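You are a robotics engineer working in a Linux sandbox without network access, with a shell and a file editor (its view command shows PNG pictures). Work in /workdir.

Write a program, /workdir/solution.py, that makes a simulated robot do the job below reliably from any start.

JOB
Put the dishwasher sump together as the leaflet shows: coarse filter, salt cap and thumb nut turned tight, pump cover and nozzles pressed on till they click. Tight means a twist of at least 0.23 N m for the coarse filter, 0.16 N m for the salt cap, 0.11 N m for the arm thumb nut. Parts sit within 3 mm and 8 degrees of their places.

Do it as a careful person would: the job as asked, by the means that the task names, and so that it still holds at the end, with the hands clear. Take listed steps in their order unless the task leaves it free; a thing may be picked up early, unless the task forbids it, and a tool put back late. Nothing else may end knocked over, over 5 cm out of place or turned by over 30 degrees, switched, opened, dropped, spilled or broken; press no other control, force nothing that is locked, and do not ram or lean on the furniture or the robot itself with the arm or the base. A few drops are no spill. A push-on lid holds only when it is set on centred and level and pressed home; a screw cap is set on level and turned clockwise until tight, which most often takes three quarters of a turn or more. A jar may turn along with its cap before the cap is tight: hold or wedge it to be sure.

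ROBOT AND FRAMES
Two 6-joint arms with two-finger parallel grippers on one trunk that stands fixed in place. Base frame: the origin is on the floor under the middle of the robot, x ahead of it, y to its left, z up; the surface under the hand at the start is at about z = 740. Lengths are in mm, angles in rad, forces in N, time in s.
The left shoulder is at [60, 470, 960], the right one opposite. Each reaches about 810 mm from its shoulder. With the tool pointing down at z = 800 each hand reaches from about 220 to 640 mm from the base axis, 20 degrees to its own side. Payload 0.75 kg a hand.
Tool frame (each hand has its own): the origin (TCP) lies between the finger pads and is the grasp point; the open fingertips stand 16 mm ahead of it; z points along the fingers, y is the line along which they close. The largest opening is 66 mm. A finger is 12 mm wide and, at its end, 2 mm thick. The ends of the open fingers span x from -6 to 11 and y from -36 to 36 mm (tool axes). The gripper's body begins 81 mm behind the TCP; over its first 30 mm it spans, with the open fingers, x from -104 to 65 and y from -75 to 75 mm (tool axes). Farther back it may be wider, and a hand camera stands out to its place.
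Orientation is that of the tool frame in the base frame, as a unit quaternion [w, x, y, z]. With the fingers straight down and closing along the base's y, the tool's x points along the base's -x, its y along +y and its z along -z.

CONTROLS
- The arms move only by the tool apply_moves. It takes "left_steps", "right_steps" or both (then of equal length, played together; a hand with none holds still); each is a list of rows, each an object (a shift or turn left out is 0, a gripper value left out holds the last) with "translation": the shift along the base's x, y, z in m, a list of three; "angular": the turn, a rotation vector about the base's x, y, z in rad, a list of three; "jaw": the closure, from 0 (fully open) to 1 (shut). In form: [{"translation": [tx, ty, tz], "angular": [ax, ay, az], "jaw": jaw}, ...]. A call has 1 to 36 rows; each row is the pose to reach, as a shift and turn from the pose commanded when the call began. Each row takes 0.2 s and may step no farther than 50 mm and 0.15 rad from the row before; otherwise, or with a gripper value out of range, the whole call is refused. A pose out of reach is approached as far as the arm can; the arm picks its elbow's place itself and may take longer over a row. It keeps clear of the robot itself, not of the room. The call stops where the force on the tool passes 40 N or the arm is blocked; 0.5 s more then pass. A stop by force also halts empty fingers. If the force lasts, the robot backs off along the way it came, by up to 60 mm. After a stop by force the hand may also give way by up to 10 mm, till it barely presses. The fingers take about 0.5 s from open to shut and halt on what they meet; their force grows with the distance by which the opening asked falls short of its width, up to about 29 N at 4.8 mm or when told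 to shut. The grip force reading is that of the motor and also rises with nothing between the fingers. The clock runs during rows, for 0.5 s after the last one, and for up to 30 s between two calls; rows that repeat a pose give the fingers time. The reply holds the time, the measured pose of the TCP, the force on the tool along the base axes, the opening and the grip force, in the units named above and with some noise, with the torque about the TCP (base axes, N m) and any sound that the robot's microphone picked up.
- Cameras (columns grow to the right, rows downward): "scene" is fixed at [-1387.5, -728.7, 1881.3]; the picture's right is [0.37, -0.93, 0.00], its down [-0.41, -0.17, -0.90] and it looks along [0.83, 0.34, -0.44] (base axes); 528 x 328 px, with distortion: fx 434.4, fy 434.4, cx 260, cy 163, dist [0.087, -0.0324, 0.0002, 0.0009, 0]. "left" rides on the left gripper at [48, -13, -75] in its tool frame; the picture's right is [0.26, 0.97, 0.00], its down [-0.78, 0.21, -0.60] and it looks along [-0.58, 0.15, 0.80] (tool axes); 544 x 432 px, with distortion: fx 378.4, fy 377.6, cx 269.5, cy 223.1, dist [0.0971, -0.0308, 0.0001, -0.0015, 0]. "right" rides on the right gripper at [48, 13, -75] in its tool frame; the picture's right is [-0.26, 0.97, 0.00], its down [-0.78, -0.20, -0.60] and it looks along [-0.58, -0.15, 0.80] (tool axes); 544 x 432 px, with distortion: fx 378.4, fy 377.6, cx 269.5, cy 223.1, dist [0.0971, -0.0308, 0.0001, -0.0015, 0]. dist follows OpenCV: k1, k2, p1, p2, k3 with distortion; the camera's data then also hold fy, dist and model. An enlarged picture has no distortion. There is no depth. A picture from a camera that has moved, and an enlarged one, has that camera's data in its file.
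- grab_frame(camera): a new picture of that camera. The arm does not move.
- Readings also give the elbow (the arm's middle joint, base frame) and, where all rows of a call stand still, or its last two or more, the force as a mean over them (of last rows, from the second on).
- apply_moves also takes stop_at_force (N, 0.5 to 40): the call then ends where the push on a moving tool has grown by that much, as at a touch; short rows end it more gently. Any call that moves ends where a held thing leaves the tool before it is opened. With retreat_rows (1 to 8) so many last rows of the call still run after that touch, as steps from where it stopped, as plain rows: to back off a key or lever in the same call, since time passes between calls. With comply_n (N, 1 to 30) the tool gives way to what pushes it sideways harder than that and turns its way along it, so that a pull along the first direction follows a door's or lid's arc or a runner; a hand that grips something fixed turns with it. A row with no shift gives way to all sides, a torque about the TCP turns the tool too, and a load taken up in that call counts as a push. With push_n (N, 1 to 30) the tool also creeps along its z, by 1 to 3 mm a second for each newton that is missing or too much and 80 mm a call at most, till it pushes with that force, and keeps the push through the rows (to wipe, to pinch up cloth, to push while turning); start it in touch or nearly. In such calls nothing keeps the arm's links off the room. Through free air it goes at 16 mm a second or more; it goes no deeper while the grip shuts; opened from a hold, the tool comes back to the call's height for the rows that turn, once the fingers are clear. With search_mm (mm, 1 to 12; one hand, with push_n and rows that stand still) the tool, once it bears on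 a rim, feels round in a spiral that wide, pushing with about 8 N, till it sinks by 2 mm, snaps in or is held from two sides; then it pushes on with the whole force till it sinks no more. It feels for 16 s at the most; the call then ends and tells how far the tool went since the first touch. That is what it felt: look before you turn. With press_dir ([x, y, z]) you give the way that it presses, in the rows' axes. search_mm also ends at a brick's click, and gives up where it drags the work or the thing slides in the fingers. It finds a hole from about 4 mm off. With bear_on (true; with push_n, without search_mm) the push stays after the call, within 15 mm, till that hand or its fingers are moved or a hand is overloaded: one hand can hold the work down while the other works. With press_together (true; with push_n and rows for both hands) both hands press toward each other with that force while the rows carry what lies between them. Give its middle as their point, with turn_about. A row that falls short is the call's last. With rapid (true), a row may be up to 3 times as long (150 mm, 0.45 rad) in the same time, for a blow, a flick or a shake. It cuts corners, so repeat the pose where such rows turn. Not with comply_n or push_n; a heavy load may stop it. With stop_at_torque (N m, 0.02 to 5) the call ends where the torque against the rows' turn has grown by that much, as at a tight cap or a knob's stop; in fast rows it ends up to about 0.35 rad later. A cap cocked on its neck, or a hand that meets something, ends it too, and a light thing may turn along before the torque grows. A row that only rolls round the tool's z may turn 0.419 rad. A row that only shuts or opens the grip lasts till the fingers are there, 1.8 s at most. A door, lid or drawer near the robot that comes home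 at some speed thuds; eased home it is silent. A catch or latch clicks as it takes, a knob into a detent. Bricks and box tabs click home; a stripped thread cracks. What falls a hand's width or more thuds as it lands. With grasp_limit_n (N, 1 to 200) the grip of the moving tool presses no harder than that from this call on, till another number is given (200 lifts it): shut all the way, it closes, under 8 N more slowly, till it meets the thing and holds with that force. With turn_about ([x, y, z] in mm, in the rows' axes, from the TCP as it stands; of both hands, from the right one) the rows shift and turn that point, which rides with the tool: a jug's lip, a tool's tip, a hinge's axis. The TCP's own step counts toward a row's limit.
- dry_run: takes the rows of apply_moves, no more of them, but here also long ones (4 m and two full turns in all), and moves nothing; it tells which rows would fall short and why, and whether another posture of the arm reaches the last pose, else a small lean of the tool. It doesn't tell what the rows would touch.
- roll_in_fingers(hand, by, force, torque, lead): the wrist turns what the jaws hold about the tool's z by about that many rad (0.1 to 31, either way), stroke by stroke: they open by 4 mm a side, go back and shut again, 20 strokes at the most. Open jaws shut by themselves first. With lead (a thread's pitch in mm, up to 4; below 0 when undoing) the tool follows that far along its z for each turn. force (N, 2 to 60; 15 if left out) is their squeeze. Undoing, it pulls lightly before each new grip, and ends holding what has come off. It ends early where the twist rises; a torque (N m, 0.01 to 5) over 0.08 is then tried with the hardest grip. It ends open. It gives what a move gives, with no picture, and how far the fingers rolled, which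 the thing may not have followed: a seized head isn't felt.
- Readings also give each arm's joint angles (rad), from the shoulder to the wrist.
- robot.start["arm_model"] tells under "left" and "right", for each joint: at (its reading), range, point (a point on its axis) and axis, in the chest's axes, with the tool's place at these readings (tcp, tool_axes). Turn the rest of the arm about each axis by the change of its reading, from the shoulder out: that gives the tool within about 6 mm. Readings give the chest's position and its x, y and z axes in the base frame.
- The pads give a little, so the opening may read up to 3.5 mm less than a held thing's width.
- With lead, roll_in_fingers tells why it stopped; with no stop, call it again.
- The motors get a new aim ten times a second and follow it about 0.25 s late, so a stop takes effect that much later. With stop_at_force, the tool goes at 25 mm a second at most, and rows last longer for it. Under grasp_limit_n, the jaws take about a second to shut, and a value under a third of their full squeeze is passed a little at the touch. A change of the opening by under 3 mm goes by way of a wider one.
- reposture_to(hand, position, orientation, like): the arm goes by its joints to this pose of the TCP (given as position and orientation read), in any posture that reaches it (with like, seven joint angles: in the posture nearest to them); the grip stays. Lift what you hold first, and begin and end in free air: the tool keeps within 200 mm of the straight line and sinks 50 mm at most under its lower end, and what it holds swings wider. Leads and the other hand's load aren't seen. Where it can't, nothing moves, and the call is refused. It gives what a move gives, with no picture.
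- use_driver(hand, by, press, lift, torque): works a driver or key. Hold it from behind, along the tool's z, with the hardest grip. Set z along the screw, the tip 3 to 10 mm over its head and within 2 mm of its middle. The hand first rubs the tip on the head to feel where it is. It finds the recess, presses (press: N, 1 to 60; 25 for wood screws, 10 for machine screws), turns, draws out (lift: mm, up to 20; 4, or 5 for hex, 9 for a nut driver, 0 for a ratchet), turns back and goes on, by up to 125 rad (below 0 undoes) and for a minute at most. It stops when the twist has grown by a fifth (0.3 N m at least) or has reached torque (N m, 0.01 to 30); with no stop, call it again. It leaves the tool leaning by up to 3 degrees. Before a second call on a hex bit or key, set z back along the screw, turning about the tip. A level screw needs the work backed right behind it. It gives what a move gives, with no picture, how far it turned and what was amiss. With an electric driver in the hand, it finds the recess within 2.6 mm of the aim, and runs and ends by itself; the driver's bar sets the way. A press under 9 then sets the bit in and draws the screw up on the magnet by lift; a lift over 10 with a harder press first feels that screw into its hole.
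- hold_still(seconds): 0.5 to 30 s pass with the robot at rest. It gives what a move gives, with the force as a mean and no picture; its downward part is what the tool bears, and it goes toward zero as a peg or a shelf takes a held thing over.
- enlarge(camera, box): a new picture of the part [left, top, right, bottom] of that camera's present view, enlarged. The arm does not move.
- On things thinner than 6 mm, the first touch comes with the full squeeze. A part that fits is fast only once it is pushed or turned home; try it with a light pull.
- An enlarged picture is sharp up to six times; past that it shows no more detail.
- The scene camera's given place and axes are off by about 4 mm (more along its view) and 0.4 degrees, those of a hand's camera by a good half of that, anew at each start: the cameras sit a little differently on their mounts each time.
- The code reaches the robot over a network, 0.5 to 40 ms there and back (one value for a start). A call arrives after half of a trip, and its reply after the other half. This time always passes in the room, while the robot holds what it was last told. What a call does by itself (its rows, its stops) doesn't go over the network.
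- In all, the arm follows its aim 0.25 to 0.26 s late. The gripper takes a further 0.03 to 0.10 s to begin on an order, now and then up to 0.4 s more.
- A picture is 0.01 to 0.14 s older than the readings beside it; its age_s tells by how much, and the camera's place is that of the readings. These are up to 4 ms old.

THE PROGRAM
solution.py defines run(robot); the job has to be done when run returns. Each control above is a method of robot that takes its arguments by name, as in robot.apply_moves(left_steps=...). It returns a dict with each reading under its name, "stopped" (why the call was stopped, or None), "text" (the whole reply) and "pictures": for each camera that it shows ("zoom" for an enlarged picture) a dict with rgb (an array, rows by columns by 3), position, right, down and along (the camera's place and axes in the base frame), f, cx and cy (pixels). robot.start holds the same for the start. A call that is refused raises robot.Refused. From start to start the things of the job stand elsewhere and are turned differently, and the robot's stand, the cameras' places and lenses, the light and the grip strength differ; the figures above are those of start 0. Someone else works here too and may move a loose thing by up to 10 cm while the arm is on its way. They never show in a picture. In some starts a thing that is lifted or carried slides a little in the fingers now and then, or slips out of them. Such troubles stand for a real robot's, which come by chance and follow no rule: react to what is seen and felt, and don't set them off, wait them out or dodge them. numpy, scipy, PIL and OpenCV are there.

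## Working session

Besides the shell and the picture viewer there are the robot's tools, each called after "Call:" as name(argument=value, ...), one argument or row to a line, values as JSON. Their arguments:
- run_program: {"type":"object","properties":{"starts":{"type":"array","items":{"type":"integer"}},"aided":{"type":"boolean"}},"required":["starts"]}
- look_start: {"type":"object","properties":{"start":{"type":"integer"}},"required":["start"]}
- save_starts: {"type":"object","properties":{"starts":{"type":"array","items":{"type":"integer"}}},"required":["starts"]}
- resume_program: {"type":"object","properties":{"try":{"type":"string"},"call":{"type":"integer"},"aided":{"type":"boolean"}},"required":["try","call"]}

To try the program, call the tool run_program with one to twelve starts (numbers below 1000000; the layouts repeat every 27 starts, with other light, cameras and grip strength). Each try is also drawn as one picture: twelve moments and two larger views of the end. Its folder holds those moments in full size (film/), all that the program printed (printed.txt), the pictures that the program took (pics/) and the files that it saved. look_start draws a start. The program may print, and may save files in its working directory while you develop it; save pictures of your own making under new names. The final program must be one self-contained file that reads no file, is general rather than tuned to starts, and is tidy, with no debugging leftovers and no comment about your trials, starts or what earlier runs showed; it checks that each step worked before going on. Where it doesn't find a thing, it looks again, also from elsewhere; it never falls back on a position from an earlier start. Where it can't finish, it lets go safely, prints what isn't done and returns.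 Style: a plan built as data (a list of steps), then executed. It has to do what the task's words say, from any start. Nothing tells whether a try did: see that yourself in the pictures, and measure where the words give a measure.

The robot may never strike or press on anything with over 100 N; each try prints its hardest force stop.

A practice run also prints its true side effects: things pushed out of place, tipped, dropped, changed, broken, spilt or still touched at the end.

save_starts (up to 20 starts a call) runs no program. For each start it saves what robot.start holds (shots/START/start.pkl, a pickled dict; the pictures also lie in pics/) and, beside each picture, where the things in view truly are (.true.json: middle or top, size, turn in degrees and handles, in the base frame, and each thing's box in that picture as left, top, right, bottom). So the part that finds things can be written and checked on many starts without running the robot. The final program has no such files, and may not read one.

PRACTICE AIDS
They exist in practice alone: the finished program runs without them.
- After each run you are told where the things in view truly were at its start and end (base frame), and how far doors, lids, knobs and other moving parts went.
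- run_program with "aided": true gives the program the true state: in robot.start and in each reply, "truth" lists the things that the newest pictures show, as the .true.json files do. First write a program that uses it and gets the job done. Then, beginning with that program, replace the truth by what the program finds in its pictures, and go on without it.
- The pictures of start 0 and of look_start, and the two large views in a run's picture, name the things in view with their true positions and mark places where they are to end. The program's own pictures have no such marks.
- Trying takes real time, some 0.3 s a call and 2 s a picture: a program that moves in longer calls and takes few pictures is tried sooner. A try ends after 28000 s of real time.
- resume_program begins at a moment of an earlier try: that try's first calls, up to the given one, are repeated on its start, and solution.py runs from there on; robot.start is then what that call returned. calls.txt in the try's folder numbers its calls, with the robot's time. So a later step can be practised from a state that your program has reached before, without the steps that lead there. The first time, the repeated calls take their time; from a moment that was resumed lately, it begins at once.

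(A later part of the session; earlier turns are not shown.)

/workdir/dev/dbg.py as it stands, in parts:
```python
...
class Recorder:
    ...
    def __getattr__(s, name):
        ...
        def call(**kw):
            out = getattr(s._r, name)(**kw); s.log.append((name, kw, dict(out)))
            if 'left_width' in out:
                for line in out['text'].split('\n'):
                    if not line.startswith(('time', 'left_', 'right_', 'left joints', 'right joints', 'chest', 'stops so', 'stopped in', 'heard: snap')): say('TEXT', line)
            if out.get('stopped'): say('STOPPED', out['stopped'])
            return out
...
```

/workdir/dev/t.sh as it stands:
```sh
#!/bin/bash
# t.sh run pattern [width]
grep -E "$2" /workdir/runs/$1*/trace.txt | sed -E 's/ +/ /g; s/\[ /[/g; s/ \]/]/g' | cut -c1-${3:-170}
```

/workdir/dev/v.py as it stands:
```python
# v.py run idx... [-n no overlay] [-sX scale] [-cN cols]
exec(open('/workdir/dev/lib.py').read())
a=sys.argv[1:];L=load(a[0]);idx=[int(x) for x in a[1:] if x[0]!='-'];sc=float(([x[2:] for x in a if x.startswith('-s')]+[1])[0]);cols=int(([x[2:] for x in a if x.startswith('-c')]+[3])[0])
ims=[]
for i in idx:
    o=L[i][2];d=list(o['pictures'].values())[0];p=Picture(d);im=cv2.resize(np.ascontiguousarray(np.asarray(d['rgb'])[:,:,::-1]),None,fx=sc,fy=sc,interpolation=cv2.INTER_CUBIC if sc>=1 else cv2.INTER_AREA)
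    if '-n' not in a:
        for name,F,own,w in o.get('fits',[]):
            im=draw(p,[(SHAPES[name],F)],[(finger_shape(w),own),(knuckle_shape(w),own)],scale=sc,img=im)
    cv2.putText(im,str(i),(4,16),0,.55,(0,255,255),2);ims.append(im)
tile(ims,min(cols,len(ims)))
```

```bash
cd /workdir && for s in 9 22 1 4; do echo == $s; dev/t.sh 025_start$s '\] (entered|TROUBLE|seated|STOPPED|TEXT|seek)' 150; done | sed 's/thing //; s/entered //'
```

```text
== 9
[44] seal entered True entry 9 clicked False off [-0.25 1.22 1.41 -0.02 0.79 0.55]
[50] seated seal free 1.00 off [0.46 0.73 -2.11 0.28 -0.14 0.34] home 1.00 at [0.45 0.72 -2.07 0.19 -0.1 0.34]
[72] impeller entered False entry 15.40 clicked False off [0.12 -0.07 14.29 1.27 1.33 -0.16]
[85] impeller entered False entry 15.40 clicked False off [0.27 -1.49 24.35 -0.88 0.17 -0.08]
[97] impeller entered False entry 15.40 clicked False off [0.73 -1.39 14.56 0.16 -0.07 0.29]
[113] impeller entered False entry 15.40 clicked False off [0.1 0.58 19.52 -0.37 0.09 -0.03]
[128] impeller entered True entry 15.40 clicked False off [1.13 -0.18 -0.1 0.85 -0.54 0.45]
[134] seated impeller free 0.80 off [-0.33 0.92 2.31 -0.18 -0.15 0.54] home 0.70 at [1.1 -0.48 0.5 -1.31 -2.12 0.53]
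[156] flat screen entered True entry 6.60 clicked False off [0.26 0.3 -1.18 0.1 0.17 -0.08]
[162] seated flat screen free 0.76 off [5.8 2.73 -0.77 -0.81 4.63 -1.15] home 0.68 at [4.36 1.35 -4.43 -0.77 -1.84 -0.67]
[184] pump cover entered True entry 10 clicked True off [-0.2 0.55 0.43 -0.24 0.12 -0.02]
[190] seated pump cover free 0.66 off [-0.01 0.01 0.51 -0.01 0.01 -0.01] home 0.66 at [-0.01 0.01 0.51 -0.01 0.01 -0.01]
[215] fine filter entered True entry 46.50 clicked False off [-0.83 0.42 -0.46 -0.4 0.19 -0.31]
[221] seated fine filter free 0.84 off [-1.64 0.54 -0.4 0.6 1.76 -0.26] home 0.97 at [0.55 -0.54 0.22 -0.23 -0.24 -0.24]
[224] TROUBLE what the salt cap is not where it was
[228] seek salt cap [([506.0, -187.0, 750.0], 0)]
[254] salt cap entered True entry 5.40 clicked False off [-0.2 -0.08 -0.54 1.13 -0.93 -0.68]
[432] seated salt cap free 0.53 off [0.16 0.11 -8.2 0.22 -0.05 -47.11] home 0.54 at [-0.02 -0.14 -7.92 0.02 -0.2 -47.11]
[435] seek bearing ring []
[438] seek bearing ring [([282.0, -113.0, 744.0], 0)]
[462] bearing ring entered False entry 32.30 clicked False off [0.42 -1.07 40.09 0.41 0.25 0.36]
[478] bearing ring entered True entry 32.30 clicked False off [-0.49 0.2 -0.09 -0.33 -0.38 -0.35]
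[484] seated bearing ring free 0.70 off [0.19 0.16 -0. 0.2 0.18 -0.36] home 0.62 at [-0.27 0.37 -0.39 0.24 0.66 -0.36]
[531] coarse filter entered True entry 45.30 clicked False off [0.76 0.4 4.72 0.57 -0.36 -0.71]
[569] seated coarse filter free 0.52 off [-0.21 0.7 0.67 0.48 -0.75 142.65] home 0.51 at [-0.07 0.43 0.52 0.26 -0.46 142.5]
[591] spray arm entered False entry 23.30 clicked False off [0.45 -0.05 22.67 -1.37 0.22 -0.28]
[602] spray arm entered False entry 23.30 clicked False off [1.08 0.82 28.39 1.16 -0.75 -0.29]
[617] spray arm entered True entry 23.30 clicked False off [1.37 1.22 0.15 -0.27 -0.37 -0.15]
[623] seated spray arm free 0.77 off [1.16 0.73 -1.31 0.18 0.13 0.46] home 0.77 at [0.59 0.27 -0.57 -0.2 0.34 0.58]
[648] thumb nut entered False entry 10.30 clicked False off [-0.34 -0.91 11.36 0.77 2.58 -0.56]
[665] thumb nut entered False entry 10.30 clicked False off [-0.03 -0.53 10.98 0.5 0.98 -0.12]
[679] thumb nut entered False entry 10.30 clicked False off [-0.84 -0.68 10.87 0.3 0.8 -0.14]
[696] thumb nut entered False entry 10.30 clicked False off [-0.57 0.12 11.3 -0.65 2.33 -0.1]
[713] thumb nut entered False entry 10.30 clicked False off [-0.02 -1.16 10.96 0.14 1.26 -0.17]
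[724] thumb nut entered False entry 10.30 clicked False off [-0.7 0.2 11.65 1.92 0.5 -1.11]
[739] thumb nut entered False entry 10.30 clicked False off [-1.5 -0.61 11.28 -0.73 -0.84 0.]
[757] thumb nut entered False entry 10.30 clicked False off [-0.07 -0.21 11.46 -0.21 0.8 0.04]
[758] TROUBLE what the thumb nut does not go on
[763] TROUBLE what the thumb nut is not where it was
[767] seek thumb nut [([544.0, 80.0, 865.0], 0)]
[769] seek thumb nut [([544.0, 80.0, 865.0], 0)]
[772] seek thumb nut [([544.0, 80.0, 865.0], 0)]
[775] seek thumb nut [([544.0, 80.0, 865.0], 0)]
[778] seek thumb nut [([544.0, 80.0, 865.0], 0)]
== 22
[64] seal entered True entry 9 clicked False off [0.72 0.47 -0.76 0.09 0.37 -0.3]
[70] seated seal free 0.79 off [0.75 0.29 -2.04 0.25 -1.14 -0.23] home 0.82 at [0.69 0.27 -2.01 0.19 -0.94 -0.22]
[93] impeller entered True entry 15.40 clicked False off [-0.35 -0.54 -1.04 2.21 0.74 -0.24]
[99] seated impeller free 0.80 off [-0.1 1.98 1.81 -0.51 0.05 -0.2] home 0.67 at [0.2 -1.54 -1.41 -0.15 0.33 -0.19]
[127] flat screen entered True entry 6.60 clicked False off [-0.53 1.12 -1.49 0.45 -0.26 -0.7]
[133] seated flat screen free 0.72 off [-2.79 -3.46 1.6 0.24 2.91 -0.04] home 0.80 at [2.51 0.98 -1.83 0.88 1.73 -0.01]
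[136] TROUBLE what the pump cover is not where it was
[140] seek pump cover [([387.0, -310.0, 756.0], 0)]
[161] pump cover entered True entry 10 clicked True off [-0.38 -0.3 0.11 -0.38 0.43 -0.39]
[167] seated pump cover free 0.63 off [0.09 -0.1 0.54 0.01 0.01 -0.33] home 0.63 at [0.09 -0.1 0.54 0.01 0.01 -0.33]
[194] fine filter entered True entry 46.50 clicked False off [0.13 0.42 1.22 1.05 0.52 0.1]
[200] seated fine filter free 0.87 off [-0.94 0.49 0.61 -0.1 -0. 0.15] home 0.84 at [-0.76 0.38 0.58 -0.17 -0.14 0.16]
[223] salt cap entered True entry 5.40 clicked False off [-0.19 0.37 0.21 0.64 0.59 -0.37]
[330] seated salt cap free 0.67 off [-0.43 -0.59 -7.51 -0.37 0.33 -24.96] home 0.67 at [-0.42 -0.58 -7.52 -0.35 0.32 -24.95]
[355] bearing ring entered True entry 32.30 clicked False off [1.09 0.37 -1.4 -0.66 -0.03 -0.3]
[361] seated bearing ring free 0.80 off [0.63 0.12 -0.01 0.24 -1.19 -0.03] home 0.81 at [0.61 0.12 0.01 0.24 -1.13 -0.02]
[385] coarse filter entered False entry 45.30 clicked False off [0.43 0.47 53.03 -0.51 0.56 0.06]
[403] coarse filter entered False entry 45.30 clicked False off [0.4 -0.61 44.78 -0.44 -0.12 0.1]
[418] coarse filter entered False entry 45.30 clicked False off [1.4 -1.79 44.84 -0.85 -0.41 0.25]
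[433] coarse filter entered False entry 45.30 clicked False off [-0.32 1.05 44.59 0.21 -0.18 -0.28]
[449] coarse filter entered False entry 45.30 clicked False off [1.03 0.36 44.62 -0.15 -0.67 0.27]
[464] coarse filter entered False entry 45.30 clicked False off [-0.11 -1.47 44.64 -0.88 -0.11 -0.16]
[480] coarse filter entered False entry 45.30 clicked False off [0.19 -0.75 44.44 -0.38 -0.28 0.55]
[496] coarse filter entered False entry 45.30 clicked False off [0.53 0.24 44.45 -0.43 -0.35 -0.19]
[497] TROUBLE what the coarse filter does not go on
[504] TROUBLE what the coarse filter is not where it was
[506] seek coarse filter [([498.0, 196.0, 773.0], 0)]
== 1
[1] TEXT head pan, tilt: [0.22, 1.033]
[2] TEXT head pan, tilt: [0.22, 1.033]
[3] TEXT head pan, tilt: [0.22, 1.033]
[4] TEXT head pan, tilt: [0.22, 1.033]
[6] TEXT head pan, tilt: [0.22, 1.033]
[8] TEXT head pan, tilt: [0.22, 1.033]
[10] TEXT head pan, tilt: [0.22, 1.033]
[12] TEXT head pan, tilt: [0.22, 1.033]
[14] TEXT head pan, tilt: [0.22, 1.033]
[15] TEXT head pan, tilt: [0.22, 1.033]
[17] TEXT head pan, tilt: [0.22, 1.033]
[19] TEXT head pan, tilt: [0.22, 1.033]
[21] TEXT head pan, tilt: [0.22, 1.033]
[23] TEXT head pan, tilt: [0.22, 1.033]
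[25] TEXT head pan, tilt: [0.22, 1.033]
[27] TEXT head pan, tilt: [0.22, 1.033]
[29] TEXT head pan, tilt: [0.22, 1.033]
[30] TEXT head pan, tilt: [0.22, 1.033]
[31] TEXT head pan, tilt: [0.22, 1.033]
[32] TEXT head pan, tilt: [0.22, 1.033]
[33] TEXT head pan, tilt: [0.22, 1.033]
[35] TEXT head pan, tilt: [0.22, 1.033]
[38] TEXT head pan, tilt: [0.22, 1.033]
[39] TEXT head pan, tilt: [0.22, 1.033]
[40] TEXT head pan, tilt: [0.22, 1.033]
[41] TEXT head pan, tilt: [0.22, 1.033]
[42] TEXT head pan, tilt: [0.22, 1.033]
[43] TEXT head pan, tilt: [0.22, 1.033]
[44] TEXT head pan, tilt: [0.22, 1.033]
[45] TEXT head pan, tilt: [0.22, 1.033]
[46] TEXT head pan, tilt: [0.22, 1.033]
[47] TEXT head pan, tilt: [0.22, 1.033]
[47] seal entered True entry 9 clicked False off [0.39 1.01 1.37 0.01 0.13 0.08]
[48] TEXT head pan, tilt: [0.22, 1.033]
[49] TEXT head pan, tilt: [0.22, 1.033]
[50] TEXT head pan, tilt: [0.22, 1.033]
[51] TEXT head pan, tilt: [0.22, 1.033]
[53] seated seal free 0.91 off [0.15 0.35 3.74 6.95 -7.66 0.14] home 0.56 at [0.18 0.48 1.53 3.23 -3.34 0.13]
[54] TEXT head pan, tilt: [0.22, 1.033]
[55] TEXT head pan, tilt: [0.22, 1.033]
[57] TEXT head pan, tilt: [0.22, 1.033]
[59] TEXT head pan, tilt: [0.22, 1.033]
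[60] TEXT head pan, tilt: [0.22, 1.033]
[61] TEXT head pan, tilt: [0.22, 1.033]
[62] TEXT head pan, tilt: [0.22, 1.033]
[63] TEXT head pan, tilt: [0.22, 1.033]
[64] TEXT head pan, tilt: [0.22, 1.033]
[66] TEXT head pan, tilt: [0.22, 1.033]
[69] TEXT head pan, tilt: [0.22, 1.033]
[70] TEXT head pan, tilt: [0.22, 1.033]
[71] TEXT head pan, tilt: [0.22, 1.033]
[72] TEXT head pan, tilt: [0.22, 1.033]
[73] TEXT head pan, tilt: [0.22, 1.033]
[74] TEXT head pan, tilt: [0.22, 1.033]
[75] TEXT head pan, tilt: [0.22, 1.033]
[76] TEXT head pan, tilt: [0.22, 1.033]
[77] TEXT head pan, tilt: [0.22, 1.033]
[78] TEXT head pan, tilt: [0.22, 1.033]
[78] impeller entered True entry 15.40 clicked False off [-0.51 0.55 -0.33 -0.04 -0.48 -0.35]
[79] TEXT head pan, tilt: [0.22, 1.033]
[80] TEXT head pan, tilt: [0.22, 1.033]
[81] TEXT head pan, tilt: [0.22, 1.033]
[82] TEXT head pan, tilt: [0.22, 1.033]
[84] seated impeller free 0.77 off [1.16 -0.3 2.1 0.17 0.39 -0.34] home 0.84 at [1.47 -0.41 2.19 0.08 -0.35 -0.33]
[85] TEXT head pan, tilt: [0.22, 1.033]
[86] TEXT head pan, tilt: [0.22, 1.033]
[88] TEXT head pan, tilt: [0.22, 1.033]
[90] TEXT head pan, tilt: [0.22, 1.033]
[91] TEXT head pan, tilt: [0.22, 1.033]
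[92] TEXT head pan, tilt: [0.22, 1.033]
[93] TEXT head pan, tilt: [0.22, 1.033]
[94] TEXT head pan, tilt: [0.22, 1.033]
[96] TEXT head pan, tilt: [0.22, 1.033]
[99] TEXT head pan, tilt: [0.22, 1.033]
[102] TEXT head pan, tilt: [0.22, 1.033]
[103] TEXT head pan, tilt: [0.22, 1.033]
[104] TEXT head pan, tilt: [0.22, 1.033]
[105] TEXT head pan, tilt: [0.22, 1.033]
[106] TEXT head pan, tilt: [0.22, 1.033]
[107] TEXT head pan, tilt: [0.22, 1.033]
[108] TEXT head pan, tilt: [0.22, 1.033]
[109] TEXT head pan, tilt: [0.22, 1.033]
[110] TEXT head pan, tilt: [0.22, 1.033]
[111] TEXT head pan, tilt: [0.22, 1.033]
[112] TEXT head pan, tilt: [0.22, 1.033]
[113] TEXT head pan, tilt: [0.22, 1.033]
[114] TEXT head pan, tilt: [0.22, 1.033]
[115] TEXT head pan, tilt: [0.22, 1.033]
[115] flat screen entered True entry 6.60 clicked False off [0.34 1.53 -1.17 0.16 -0.12 -0.49]
[116] TEXT head pan, tilt: [0.22, 1.033]
[117] TEXT head pan, tilt: [0.22, 1.033]
[118] TEXT head pan, tilt: [0.22, 1.033]
[119] TEXT head pan, tilt: [0.22, 1.033]
[121] seated flat screen free 0.76 off [3.5 4.48 -4.67 2.28 1.49 3.59] home 0.75 at [-2.32 -0.68 0.35 -0.36 0.41 -0.52]
[122] TEXT head pan, tilt: [0.22, 1.033]
[123] TEXT head pan, tilt: [0.22, 1.033]
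[125] TEXT head pan, tilt: [0.22, 1.033]
[127] TEXT head pan, tilt: [0.22, 1.033]
[128] TEXT head pan, tilt: [0.22, 1.033]
[129] TEXT head pan, tilt: [0.22, 1.033]
[130] TEXT head pan, tilt: [0.22, 1.033]
[131] TEXT head pan, tilt: [0.22, 1.033]
[133] TEXT head pan, tilt: [0.22, 1.033]
[136] TEXT head pan, tilt: [0.22, 1.033]
[137] TEXT head pan, tilt: [0.22, 1.033]
[138] TEXT head pan, tilt: [0.22, 1.033]
[139] TEXT head pan, tilt: [0.22, 1.033]
[140] TEXT head pan, tilt: [0.22, 1.033]
[141] TEXT head pan, tilt: [0.22, 1.033]
[142] TEXT head pan, tilt: [0.22, 1.033]
[142] pump cover entered True entry 10 clicked True off [0.71 -0.2 0.17 0.14 -1.75 -0.33]
[143] TEXT head pan, tilt: [0.22, 1.033]
[144] TEXT head pan, tilt: [0.22, 1.033]
[145] TEXT head pan, tilt: [0.22, 1.033]
[146] TEXT head pan, tilt: [0.22, 1.033]
[148] seated pump cover free 0.72 off [-0.27 -0.06 0.57 0.09 -0.05 -0.32] home 0.71 at [-0.27 -0.06 0.57 0.09 -0.05 -0.33]
[149] TEXT head pan, tilt: [0.22, 1.033]
[150] TEXT head pan, tilt: [0.22, 1.033]
[152] TEXT head pan, tilt: [0.22, 1.033]
[154] TEXT head pan, tilt: [0.22, 1.033]
[155] TEXT head pan, tilt: [0.22, 1.033]
[156] TEXT head pan, tilt: [0.22, 1.033]
[157] TEXT head pan, tilt: [0.22, 1.033]
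[158] TEXT head pan, tilt: [0.22, 1.033]
[159] TEXT head pan, tilt: [0.22, 1.033]
[161] TEXT head pan, tilt: [0.22, 1.033]
[164] TEXT head pan, tilt: [0.22, 1.033]
[165] TEXT head pan, tilt: [0.22, 1.033]
[166] TEXT head pan, tilt: [0.22, 1.033]
[167] TEXT head pan, tilt: [0.22, 1.033]
[167] fine filter entered False entry 46.50 clicked False off [-0.39 -1.16 49.04 0.68 -0.44 0.04]
[168] TEXT head pan, tilt: [0.22, 1.033]
[169] TEXT head pan, tilt: [0.22, 1.033]
[172] TEXT head pan, tilt: [0.22, 1.033]
[173] TEXT head pan, tilt: [0.22, 1.033]
[174] TEXT head pan, tilt: [0.22, 1.033]
[175] TEXT head pan, tilt: [0.22, 1.033]
[176] TEXT head pan, tilt: [0.22, 1.033]
[177] TEXT head pan, tilt: [0.22, 1.033]
[178] TEXT head pan, tilt: [0.22, 1.033]
[178] fine filter entered False entry 46.50 clicked False off [-0.4 -0.67 52.67 -0.26 0.27 0.14]
[179] TEXT head pan, tilt: [0.22, 1.033]
[180] TEXT head pan, tilt: [0.22, 1.033]
[183] TEXT head pan, tilt: [0.22, 1.033]
[184] TEXT head pan, tilt: [0.22, 1.033]
[185] TEXT head pan, tilt: [0.22, 1.033]
[186] TEXT head pan, tilt: [0.22, 1.033]
[187] TEXT head pan, tilt: [0.22, 1.033]
[188] TEXT head pan, tilt: [0.22, 1.033]
[189] TEXT head pan, tilt: [0.22, 1.033]
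[190] TEXT head pan, tilt: [0.22, 1.033]
[191] TEXT head pan, tilt: [0.22, 1.033]
[192] TEXT head pan, tilt: [0.22, 1.033]
[193] TEXT head pan, tilt: [0.22, 1.033]
[194] TEXT head pan, tilt: [0.22, 1.033]
[195] TEXT head pan, tilt: [0.22, 1.033]
[195] fine filter entered True entry 46.50 clicked False off [-1.86 -1.35 -2.25 -0.06 -0.15 -0.53]
[196] TEXT head pan, tilt: [0.22, 1.033]
[197] TEXT head pan, tilt: [0.22, 1.033]
[198] TEXT head pan, tilt: [0.22, 1.033]
[199] TEXT head pan, tilt: [0.22, 1.033]
[201] seated fine filter free 0.87 off [-0.22 0.18 0.51 -0.23 0.2 -0.48] home 0.87 at [-0.13 0.24 0.51 -0.18 0.12 -0.48]
[202] TEXT head pan, tilt: [0.22, 1.033]
[203] TEXT head pan, tilt: [0.22, 1.033]
[205] TEXT head pan, tilt: [0.22, 1.033]
[207] TEXT head pan, tilt: [0.22, 1.033]
[208] TEXT head pan, tilt: [0.22, 1.033]
[209] TEXT head pan, tilt: [0.22, 1.033]
[210] TEXT head pan, tilt: [0.22, 1.033]
[211] TEXT head pan, tilt: [0.22, 1.033]
[213] TEXT head pan, tilt: [0.22, 1.033]
[216] TEXT head pan, tilt: [0.22, 1.033]
[217] TEXT head pan, tilt: [0.22, 1.033]
[218] TEXT head pan, tilt: [0.22, 1.033]
[219] TEXT head pan, tilt: [0.22, 1.033]
[220] TEXT head pan, tilt: [0.22, 1.033]
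[221] TEXT head pan, tilt: [0.22, 1.033]
[222] TEXT head pan, tilt: [0.22, 1.033]
[223] TEXT head pan, tilt: [0.22, 1.033]
[224] TEXT head pan, tilt: [0.22, 1.033]
[225] TEXT head pan, tilt: [0.22, 1.033]
[225] salt cap entered True entry 5.40 clicked False off [-0.69 0.01 -0.49 0.64 -0.01 -0.38]
[226] TEXT head pan, tilt: [0.22, 1.033]
[227] TEXT head pan, tilt: [0.22, 1.033]
[228] TEXT head pan, tilt: [0.22, 1.033]
[229] TEXT head pan, tilt: [0.22, 1.033]
[230] TEXT head pan, tilt: [0.22, 1.033]
[231] TEXT head pan, tilt: [0.22, 1.033]
[232] TEXT head pan, tilt: [0.22, 1.033]
[233] TEXT head pan, tilt: [0.22, 1.033]
[234] TEXT head pan, tilt: [0.22, 1.033]
[235] TEXT head pan, tilt: [0.22, 1.033]
< truncated lines 267-348 >
...]
[321] TEXT head pan, tilt: [0.22, 1.033]
[322] TEXT head pan, tilt: [0.22, 1.033]
[323] TEXT head pan, tilt: [0.22, 1.033]
[324] TEXT head pan, tilt: [0.22, 1.033]
[325] TEXT head pan, tilt: [0.22, 1.033]
[326] TEXT head pan, tilt: [0.22, 1.033]
[327] TEXT head pan, tilt: [0.22, 1.033]
[328] TEXT head pan, tilt: [0.22, 1.033]
[329] TEXT head pan, tilt: [0.22, 1.033]
[330] TEXT head pan, tilt: [0.22, 1.033]
[331] TEXT head pan, tilt: [0.22, 1.033]
[333] TEXT head pan, tilt: [0.22, 1.033]
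[335] seated salt cap free 0.65 off [-0.36 0.19 -7.81 -0.28 0.29 -31.34] home 0.65 at [-0.35 0.2 -7.82 -0.23 0.27 -31.34]
[336] TEXT head pan, tilt: [0.22, 1.033]
[337] TEXT head pan, tilt: [0.22, 1.033]
[339] TEXT head pan, tilt: [0.22, 1.033]
[341] TEXT head pan, tilt: [0.22, 1.033]
[342] TEXT head pan, tilt: [0.22, 1.033]
[343] TEXT head pan, tilt: [0.22, 1.033]
[344] TEXT head pan, tilt: [0.22, 1.033]
[345] TEXT head pan, tilt: [0.22, 1.033]
[347] TEXT head pan, tilt: [0.22, 1.033]
[350] TEXT head pan, tilt: [0.22, 1.033]
[353] TEXT head pan, tilt: [0.22, 1.033]
[354] TEXT head pan, tilt: [0.22, 1.033]
[355] TEXT head pan, tilt: [0.22, 1.033]
[356] TEXT head pan, tilt: [0.22, 1.033]
[357] TEXT head pan, tilt: [0.22, 1.033]
[358] TEXT head pan, tilt: [0.22, 1.033]
[359] TEXT head pan, tilt: [0.22, 1.033]
[360] TEXT head pan, tilt: [0.22, 1.033]
[361] TEXT head pan, tilt: [0.22, 1.033]
[362] TEXT head pan, tilt: [0.22, 1.033]
[362] bearing ring entered True entry 32.30 clicked False off [-0.38 1.41 -1.77 -0.39 0.65 -0.09]
[363] TEXT head pan, tilt: [0.22, 1.033]
[364] TEXT head pan, tilt: [0.22, 1.033]
[365] TEXT head pan, tilt: [0.22, 1.033]
[366] TEXT head pan, tilt: [0.22, 1.033]
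[368] seated bearing ring free 0.63 off [0.16 -1. 0.25 0.23 0.01 -0.04] home 0.63 at [0.16 -1. 0.26 0.23 0.01 -0.04]
[369] TEXT head pan, tilt: [0.22, 1.033]
[371] TEXT head pan, tilt: [0.22, 1.033]
[373] TEXT head pan, tilt: [0.22, 1.033]
[374] TEXT head pan, tilt: [0.22, 1.033]
[375] TEXT head pan, tilt: [0.22, 1.033]
[376] TEXT head pan, tilt: [0.22, 1.033]
[377] TEXT head pan, tilt: [0.22, 1.033]
[378] TEXT head pan, tilt: [0.22, 1.033]
[379] TEXT head pan, tilt: [0.22, 1.033]
[381] TEXT head pan, tilt: [0.22, 1.033]
[384] TEXT head pan, tilt: [0.22, 1.033]
[385] TEXT head pan, tilt: [0.22, 1.033]
[386] TEXT head pan, tilt: [0.22, 1.033]
[387] TEXT head pan, tilt: [0.22, 1.033]
[388] TEXT head pan, tilt: [0.22, 1.033]
[389] TEXT head pan, tilt: [0.22, 1.033]
[390] TEXT head pan, tilt: [0.22, 1.033]
[391] TEXT head pan, tilt: [0.22, 1.033]
[392] TEXT head pan, tilt: [0.22, 1.033]
[392] coarse filter entered True entry 45.30 clicked False off [0.26 -0.22 3.62 0.21 0.34 -0.55]
[393] TEXT head pan, tilt: [0.22, 1.033]
[394] TEXT head pan, tilt: [0.22, 1.033]
[395] TEXT head pan, tilt: [0.22, 1.033]
[396] TEXT head pan, tilt: [0.22, 1.033]
[397] TEXT head pan, tilt: [0.22, 1.033]
[398] TEXT head pan, tilt: [0.22, 1.033]
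[399] TEXT head pan, tilt: [0.22, 1.033]
[401] TEXT head pan, tilt: [0.22, 1.033]
[402] TEXT head pan, tilt: [0.22, 1.033]
[403] TEXT head pan, tilt: [0.22, 1.033]
[404] TEXT head pan, tilt: [0.22, 1.033]
[405] TEXT head pan, tilt: [0.22, 1.033]
[406] TEXT head pan, tilt: [0.22, 1.033]
[407] TEXT head pan, tilt: [0.22, 1.033]
[408] TEXT head pan, tilt: [0.22, 1.033]
[409] TEXT head pan, tilt: [0.22, 1.033]
[410] TEXT head pan, tilt: [0.22, 1.033]
[411] TEXT head pan, tilt: [0.22, 1.033]
[412] TEXT head pan, tilt: [0.22, 1.033]
[413] TEXT head pan, tilt: [0.22, 1.033]
[414] TEXT head pan, tilt: [0.22, 1.033]
[415] TEXT head pan, tilt: [0.22, 1.033]
[416] TEXT head pan, tilt: [0.22, 1.033]
[417] TEXT head pan, tilt: [0.22, 1.033]
[418] TEXT head pan, tilt: [0.22, 1.033]
[419] TEXT head pan, tilt: [0.22, 1.033]
[421] TEXT head pan, tilt: [0.22, 1.033]
[422] TEXT head pan, tilt: [0.22, 1.033]
[423] TEXT head pan, tilt: [0.22, 1.033]
[424] TEXT head pan, tilt: [0.22, 1.033]
[425] TEXT head pan, tilt: [0.22, 1.033]
[426] TEXT head pan, tilt: [0.22, 1.033]
[427] TEXT head pan, tilt: [0.22, 1.033]
[428] TEXT head pan, tilt: [0.22, 1.033]
[429] TEXT head pan, tilt: [0.22, 1.033]
[430] TEXT head pan, tilt: [0.22, 1.033]
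[431] TEXT head pan, tilt: [0.22, 1.033]
[432] TEXT head pan, tilt: [0.22, 1.033]
[433] TEXT head pan, tilt: [0.22, 1.033]
[434] TEXT head pan, tilt: [0.22, 1.033]
[435] TEXT head pan, tilt: [0.22, 1.033]
[436] TEXT head pan, tilt: [0.22, 1.033]
[437] TEXT head pan, tilt: [0.22, 1.033]
[438] TEXT head pan, tilt: [0.22, 1.033]
[439] TEXT head pan, tilt: [0.22, 1.033]
[441] TEXT head pan, tilt: [0.22, 1.033]
[442] TEXT head pan, tilt: [0.22, 1.033]
[443] TEXT head pan, tilt: [0.22, 1.033]
[444] TEXT head pan, tilt: [0.22, 1.033]
[445] TEXT head pan, tilt: [0.22, 1.033]
[446] TEXT head pan, tilt: [0.22, 1.033]
[447] TEXT head pan, tilt: [0.22, 1.033]
[448] TEXT head pan, tilt: [0.22, 1.033]
[449] TEXT head pan, tilt: [0.22, 1.033]
[450] TEXT head pan, tilt: [0.22, 1.033]
[451] TEXT head pan, tilt: [0.22, 1.033]
[452] TEXT head pan, tilt: [0.22, 1.033]
[453] TEXT head pan, tilt: [0.22, 1.033]
[454] TEXT head pan, tilt: [0.22, 1.033]
[455] TEXT head pan, tilt: [0.22, 1.033]
[456] TEXT head pan, tilt: [0.22, 1.033]
[457] TEXT head pan, tilt: [0.22, 1.033]
[458] TEXT head pan, tilt: [0.22, 1.033]
[460] TEXT head pan, tilt: [0.22, 1.033]
[461] TEXT head pan, tilt: [0.22, 1.033]
[463] seated coarse filter free 0.71 off [0.12 0.55 0.26 0.4 -0.07 -1.26] home 0.69 at [0.1 0.47 0.3 0.32 -0.05 -2.36]
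[464] TEXT head pan, tilt: [0.22, 1.033]
[466] TEXT head pan, tilt: [0.22, 1.033]
[468] TEXT head pan, tilt: [0.22, 1.033]
[469] TEXT head pan, tilt: [0.22, 1.033]
[470] TEXT head pan, tilt: [0.22, 1.033]
[471] TEXT head pan, tilt: [0.22, 1.033]
[472] TEXT head pan, tilt: [0.22, 1.033]
[474] TEXT head pan, tilt: [0.22, 1.033]
[477] TEXT head pan, tilt: [0.22, 1.033]
[478] TEXT head pan, tilt: [0.22, 1.033]
[479] TEXT head pan, tilt: [0.22, 1.033]
[480] TEXT head pan, tilt: [0.22, 1.033]
[481] TEXT head pan, tilt: [0.22, 1.033]
[482] TEXT head pan, tilt: [0.22, 1.033]
[483] TEXT head pan, tilt: [0.22, 1.033]
[484] TEXT head pan, tilt: [0.22, 1.033]
[485] TEXT head pan, tilt: [0.22, 1.033]
[486] TEXT head pan, tilt: [0.22, 1.033]
[487] TEXT head pan, tilt: [0.22, 1.033]
[488] TEXT head pan, tilt: [0.22, 1.033]
[488] spray arm entered True entry 23.30 clicked False off [-1.13 0.93 -0.36 -0.5 0.32 0.21]
[489] TEXT head pan, tilt: [0.22, 1.033]
[490] TEXT head pan, tilt: [0.22, 1.033]
[491] TEXT head pan, tilt: [0.22, 1.033]
[492] TEXT head pan, tilt: [0.22, 1.033]
[494] seated spray arm free 0.87 off [-0.83 0.77 -0.83 1.58 0.14 -0.31] home 0.89 at [-0.04 0.05 0.05 0.77 -0.1 -0.48]
[495] TEXT head pan, tilt: [0.22, 1.033]
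[496] TEXT head pan, tilt: [0.22, 1.033]
[498] TEXT head pan, tilt: [0.22, 1.033]
[500] TEXT head pan, tilt: [0.22, 1.033]
[501] TEXT head pan, tilt: [0.22, 1.033]
[502] TEXT head pan, tilt: [0.22, 1.033]
[503] TEXT head pan, tilt: [0.22, 1.033]
[504] TEXT head pan, tilt: [0.22, 1.033]
[506] TEXT head pan, tilt: [0.22, 1.033]
[507] TEXT head pan, tilt: [0.22, 1.033]
[510] TEXT head pan, tilt: [0.22, 1.033]
[511] TEXT head pan, tilt: [0.22, 1.033]
[512] TEXT head pan, tilt: [0.22, 1.033]
[513] TEXT head pan, tilt: [0.22, 1.033]
[514] TEXT head pan, tilt: [0.22, 1.033]
[515] TEXT head pan, tilt: [0.22, 1.033]
[516] TEXT head pan, tilt: [0.22, 1.033]
[517] TEXT head pan, tilt: [0.22, 1.033]
[517] thumb nut entered False entry 10.30 clicked False off [0.17 0.26 10.36 -0.42 -0.38 0.08]
[518] TEXT head pan, tilt: [0.22, 1.033]
[519] TEXT head pan, tilt: [0.22, 1.033]
[522] TEXT head pan, tilt: [0.22, 1.033]
[523] TEXT head pan, tilt: [0.22, 1.033]
[524] TEXT head pan, tilt: [0.22, 1.033]
[525] TEXT head pan, tilt: [0.22, 1.033]
[526] TEXT head pan, tilt: [0.22, 1.033]
[527] TEXT head pan, tilt: [0.22, 1.033]
[528] TEXT head pan, tilt: [0.22, 1.033]
[528] thumb nut entered False entry 10.30 clicked False off [-0.7 0.36 17.51 0.37 0.09 -0.09]
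[529] TEXT head pan, tilt: [0.22, 1.033]
[530] TEXT head pan, tilt: [0.22, 1.033]
[533] TEXT head pan, tilt: [0.22, 1.033]
[534] TEXT head pan, tilt: [0.22, 1.033]
[535] TEXT head pan, tilt: [0.22, 1.033]
[536] TEXT head pan, tilt: [0.22, 1.033]
[537] TEXT head pan, tilt: [0.22, 1.033]
[538] TEXT head pan, tilt: [0.22, 1.033]
[538] thumb nut entered False entry 10.30 clicked False off [-1.48 0.53 10.93 -0.6 -0.43 0.24]
[539] TEXT head pan, tilt: [0.22, 1.033]
[540] TEXT head pan, tilt: [0.22, 1.033]
[543] TEXT head pan, tilt: [0.22, 1.033]
[544] TEXT head pan, tilt: [0.22, 1.033]
[545] TEXT head pan, tilt: [0.22, 1.033]
[546] TEXT head pan, tilt: [0.22, 1.033]
[547] TEXT head pan, tilt: [0.22, 1.033]
[548] TEXT head pan, tilt: [0.22, 1.033]
[549] TEXT head pan, tilt: [0.22, 1.033]
[550] TEXT head pan, tilt: [0.22, 1.033]
[550] thumb nut entered False entry 10.30 clicked False off [0.87 -0.46 12.55 0.2 0.37 0.19]
[551] TEXT head pan, tilt: [0.22, 1.033]
[552] TEXT head pan, tilt: [0.22, 1.033]
[555] TEXT head pan, tilt: [0.22, 1.033]
[556] TEXT head pan, tilt: [0.22, 1.033]
[557] TEXT head pan, tilt: [0.22, 1.033]
[558] TEXT head pan, tilt: [0.22, 1.033]
[559] TEXT head pan, tilt: [0.22, 1.033]
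[560] TEXT head pan, tilt: [0.22, 1.033]
[561] TEXT head pan, tilt: [0.22, 1.033]
[562] TEXT head pan, tilt: [0.22, 1.033]
[562] thumb nut entered False entry 10.30 clicked False off [-1.17 -0.96 10.44 -0.72 -0.15 0.31]
[563] TEXT head pan, tilt: [0.22, 1.033]
[564] TEXT head pan, tilt: [0.22, 1.033]
[567] TEXT head pan, tilt: [0.22, 1.033]
[568] TEXT head pan, tilt: [0.22, 1.033]
[569] TEXT head pan, tilt: [0.22, 1.033]
[570] TEXT head pan, tilt: [0.22, 1.033]
[571] TEXT head pan, tilt: [0.22, 1.033]
[572] TEXT head pan, tilt: [0.22, 1.033]
[573] TEXT head pan, tilt: [0.22, 1.033]
[573] thumb nut entered False entry 10.30 clicked False off [-0.41 1.26 15.24 1.01 1.92 -0.19]
[574] TEXT head pan, tilt: [0.22, 1.033]
[575] TEXT head pan, tilt: [0.22, 1.033]
[578] TEXT head pan, tilt: [0.22, 1.033]
[579] TEXT head pan, tilt: [0.22, 1.033]
[580] TEXT head pan, tilt: [0.22, 1.033]
[581] TEXT head pan, tilt: [0.22, 1.033]
[582] TEXT head pan, tilt: [0.22, 1.033]
[583] TEXT head pan, tilt: [0.22, 1.033]
[583] thumb nut entered False entry 10.30 clicked False off [-1.06 -0.22 10.81 -0.66 -0.87 -0.11]
[584] TEXT head pan, tilt: [0.22, 1.033]
[585] TEXT head pan, tilt: [0.22, 1.033]
[588] TEXT head pan, tilt: [0.22, 1.033]
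[589] TEXT head pan, tilt: [0.22, 1.033]
[590] TEXT head pan, tilt: [0.22, 1.033]
[591] TEXT head pan, tilt: [0.22, 1.033]
[592] TEXT head pan, tilt: [0.22, 1.033]
[593] TEXT head pan, tilt: [0.22, 1.033]
[594] TEXT head pan, tilt: [0.22, 1.033]
[594] thumb nut entered False entry 10.30 clicked False off [-0.66 0.26 16.29 0.66 0.82 0.14]
[595] TEXT head pan, tilt: [0.22, 1.033]
[595] TROUBLE what the thumb nut does not go on
[596] TEXT head pan, tilt: [0.22, 1.033]
[597] TEXT head pan, tilt: [0.22, 1.033]
[598] TEXT head pan, tilt: [0.22, 1.033]
[599] TEXT head pan, tilt: [0.22, 1.033]
[600] TROUBLE what the thumb nut is not where it was
[601] TEXT head pan, tilt: [0.22, 1.033]
[602] TEXT head pan, tilt: [0.22, 1.033]
[603] TEXT head pan, tilt: [0.22, 1.033]
[604] seek thumb nut [([533.0, -39.0, 801.0], 88)]
[605] TEXT head pan, tilt: [0.22, 1.033]
[606] TEXT head pan, tilt: [0.22, 1.033]
[607] seek thumb nut [([533.0, -39.0, 801.0], 88)]
[608] TEXT head pan, tilt: [0.22, 1.033]
[609] TEXT head pan, tilt: [0.22, 1.033]
[610] seek thumb nut [([533.0, -39.0, 801.0], 88)]
[611] TEXT head pan, tilt: [0.22, 1.033]
[612] TEXT head pan, tilt: [0.22, 1.033]
[613] seek thumb nut [([533.0, -39.0, 801.0], 88)]
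[614] TEXT head pan, tilt: [0.22, 1.033]
[615] TEXT head pan, tilt: [0.22, 1.033]
[616] seek thumb nut [([533.0, -39.0, 801.0], 88)]
== 4
[49] seal entered True entry 9 clicked False off [-0.09 0.5 0.82 -0.04 0.46 -0.09]
[55] seated seal free 0.94 off [0.23 0.62 -1.87 0.37 -0.18 -0.19] home 0.96 at [0.22 0.6 -1.84 0.29 -0.15 -0.19]
[78] impeller entered True entry 15.40 clicked False off [-0.79 0.32 -0.98 0.17 -1.08 -0.15]
[84] seated impeller free 0.81 off [1.78 -0.11 2.09 0.09 0.45 -0.15] home 0.82 at [1.73 -0.1 2.03 0.09 0.45 -0.15]
[94] TROUBLE what the flat screen is not where it was
[100] seek flat screen [([600.0, 188.0, 750.0], 0)]
[125] flat screen entered True entry 6.60 clicked False off [-0.37 0.42 -0.94 0.05 0.44 -0.07]
[131] seated flat screen free 0.78 off [-2.55 -0.93 0.66 -0.52 1.08 -0.41] home 0.80 at [2.97 3.43 -2.33 0.2 1.52 -0.34]
[155] pump cover entered True entry 10 clicked True off [0.08 -0.24 0.23 -0.31 -0.27 -0.35]
[161] seated pump cover free 0.70 off [0.24 -0.07 0.42 0.13 -0.04 -0.42] home 0.71 at [0.23 -0.08 0.42 0.13 -0.04 -0.41]
[189] fine filter entered True entry 46.50 clicked False off [0.14 0.48 -0.04 0.8 0.77 -0.14]
[195] seated fine filter free 0.98 off [-0.06 0.42 0.57 -0.03 -0.1 -0.06] home 0.98 at [-0.04 0.35 0.54 -0.08 -0.11 -0.06]
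[219] salt cap entered True entry 5.40 clicked False off [0.11 -0.03 -0.24 0.27 -0.49 -0.19]
[332] seated salt cap free 0.67 off [-0.2 0.34 -7.63 0.01 0.29 -31.1] home 0.67 at [-0.19 0.34 -7.64 0.02 0.27 -31.1]
[358] bearing ring entered True entry 32.30 clicked False off [-0.12 -1.21 -0.11 0.59 0.14 -0.61]
[364] seated bearing ring free 0.82 off [0.34 0.3 0.25 -0.11 0.03 -0.49] home 0.64 at [0.32 0.23 0.2 -0.16 0.06 -0.49]
[408] coarse filter entered False entry 45.30 clicked False off [-0.56 0.39 51.02 -0.5 0.32 0.09]
[422] coarse filter entered True entry 45.30 clicked False off [-0.15 -0.88 3.61 0.04 -0.02 -0.32]
[477] seated coarse filter free 0.64 off [-0.44 0.47 0.55 0.47 0.15 168.57] home 0.65 at [-0.38 0.45 0.55 0.37 0.15 168.4]
[502] spray arm entered True entry 23.30 clicked False off [-1.87 0.95 -0.75 -0.28 0.22 0.25]
[508] seated spray arm free 0.78 off [-2. 1.66 -1.74 2.55 0.23 0.71] home 0.79 at [-0.26 0.35 -0.02 0.98 -0.14 0.49]
[531] thumb nut entered False entry 10.30 clicked False off [0.18 -0.07 10.77 -0.71 -0.23 0.19]
[542] thumb nut entered False entry 10.30 clicked False off [-0.26 -0.53 16.98 0.61 0.27 -0.19]
[555] thumb nut entered False entry 10.30 clicked False off [-1.26 0.92 10.37 0.1 0.49 0.13]
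[566] thumb nut entered False entry 10.30 clicked False off [-0.24 -0.6 16.53 0.33 0.56 -0.12]
[577] thumb nut entered False entry 10.30 clicked False off [0.1 -0.06 10.34 -1.05 -0.01 0.64]
[589] thumb nut entered False entry 10.30 clicked False off [0.56 0.92 14.63 1.83 -0.17 -0.77]
[601] thumb nut entered False entry 10.30 clicked False off [0.02 -0. 10.64 -0.68 -0.08 0.16]
[613] thumb nut entered False entry 10.30 clicked False off [-0.46 0.52 16.16 0.27 0.44 -0.28]
[614] TROUBLE what the thumb nut does not go on
[619] TROUBLE what the thumb nut is not where it was
[623] seek thumb nut [([546.0, -20.0, 865.0], 0)]
[626] seek thumb nut [([546.0, -20.0, 865.0], 0)]
[629] seek thumb nut [([546.0, -20.0, 865.0], 0)]
[632] seek thumb nut [([546.0, -20.0, 865.0], 0)]
[635] seek thumb nut [([546.0, -20.0, 865.0], 0)]
```

```bash
cd /workdir && sed -i "s/'chest', 'stops so'/'chest', 'head pan', 'stops so'/" dev/dbg.py && sed -i 's/^grep -E "$2" \(.*\)trace.txt |/grep -E "$2" \1trace.txt | grep -v "head pan" |/' dev/t.sh && cat dev/t.sh && dev/t.sh 025_start22 '^\[(36[2-9]|3[7-9][0-9]|40[0-4])\]' 135
```

```text
#!/bin/bash
# t.sh run pattern [width]
grep -E "$2" /workdir/runs/$1*/trace.txt | grep -v "head pan" | sed -E 's/ +/ /g; s/\[ /[/g; s/ \]/]/g' | cut -c1-${3:-170}
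[362] travel right 881.52 miss [-0.27 -0.76 -0.03]
[363] sight right coarse filter True 0.67 394 f 489 sur 0 [630.47 -246.7 0. -0.02 0.01 47.54]
[364] travel right 821.41 miss [-0.16 -0.54 0.04]
[365] sight right coarse filter True 0.62 277 f 448 sur 42 [630.69 -246.18 0.01 -0.03 0. 44.48]
[365] lower miss [0.24 1. -28.21]
[366] lower miss [-2.38 -1.1 -13.]
[367] lower miss [-0.52 0.2 -3.03]
[368] lower miss [0.2 0.84 1.2]
[369] shut hand right thing coarse filter width 50.30 expected 51.20 miss [0.2 0.84 1.2]
[371] sight right coarse filter True 0.56 421 f 471 sur 4 [23.5 -1.62 55.66 -68.86 -141.63 11.86]
[371] held thing coarse filter change [-0.29 -0.04 -0.24 -0.81 0.12 2.2]
[372] travel right 930.06 miss [-1.57 -0.02 -0.69]
[373] sight right sump True 0.84 44 f 378 sur 197 [478.54 -67.48 0.02 -0.01 -0.02 -92.34]
[374] sight right coarse filter True 0.52 415 f 471 sur 50 [24.46 -0.16 55.4 -68.95 -141.13 14.4]
[375] travel right 886.79 miss [-1.7 0.1 -1.53]
[376] sight right sump True 0.87 53 f 378 sur 84 [478.82 -71.6 0.02 -0.01 -0.02 -92.31]
[377] sight right coarse filter True 0.49 414 f 469 sur 2 [24.49 -0.1 55.36 -69.46 -140.92 14.59]
[377] lower miss [1.29 -3.99 -12.69]
[378] lower miss [1.04 -1.42 -7.54]
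[379] lower miss [-1.4 -1.34 -6.81]
[380] lower miss [-0.83 0.2 -4.09]
[381] enter over 11.87 behind 0.00 force [0.7 0.8 -1.2] miss [-0.81 -1.11]
[382] enter over 11.03 behind 1.66 force [-1.4 -2.9 -1.5] miss [0.76 -0.31]
[383] enter over 11.25 behind 4.38 force [-6.1 -6.4 -0.6] miss [-0.36 0.95]
[384] enter over 11.27 behind 6.90 force [-9.1 -10.3 -0.5] miss [0.35 0.19]
[385] enter over 11.23 behind 9.36 force [-5.8 -6.7 0.5] miss [0.53 -0.38]
[385] entered thing coarse filter entered False entry 45.30 clicked False off [0.43 0.47 53.03 -0.51 0.56 0.06]
[387] travel right 887.62 miss [-0.39 0.56 0.99]
[388] sight right sump True 0.93 46 f 378 sur 21 [478.78 -69.79 0.02 -0.01 -0.02 -92.36]
[389] sight right coarse filter True 0.52 419 f 469 sur 101 [25.62 -1.75 54.8 -66.58 -140.33 12.47]
[390] travel right 887.60 miss [-1.67 -1.03 -1.3]
[391] sight right sump True 0.92 50 f 378 sur 52 [478.45 -72.82 0.02 -0.01 -0.02 -92.23]
[392] sight right coarse filter True 0.51 416 f 467 sur 1 [25.47 -1.75 54.86 -66.76 -140.41 12.41]
[392] lower miss [0.61 -2.02 -12.62]
[393] lower miss [-1.63 -1.65 -11.53]
[394] lower miss [-2.6 -0.84 -10.39]
[395] lower miss [0.03 -0.41 -5.53]
[396] enter over 11.51 behind 0.00 force [1.9 1.8 2.1] miss [-0.35 0.21]
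[397] enter over 10.02 behind 1.01 force [-2. -0.9 -0.1] miss [0.88 -0.61]
[398] enter over 9.96 behind 3.45 force [-4.9 -5.1 -0.4] miss [-0.66 1.07]
[399] enter over 9.46 behind 5.45 force [-1.6 0. 2.] miss [0.55 -0.27]
[400] enter over 8.24 behind 6.73 force [-5.5 -4.8 0.2] miss [1.13 -0.49]
[401] enter over 3.54 behind 4.53 force [-7. -6.6 0.5] miss [-0.3 1.89]
[402] enter over 2.91 behind 6.40 force [-9.4 -10.3 1.] miss [0.06 -0.27]
[403] enter over 2.98 behind 8.96 force [-9.8 -9.6 3.6] miss [-0.54 -0.5]
[403] entered thing coarse filter entered False entry 45.30 clicked False off [0.4 -0.61 44.78 -0.44 -0.12 0.1]
```

```bash
cd /workdir && python3 dev/v.py 025_start22 371 373 374 388 389 391 -s1 -c3 && echo ok
```

```text
ok
```

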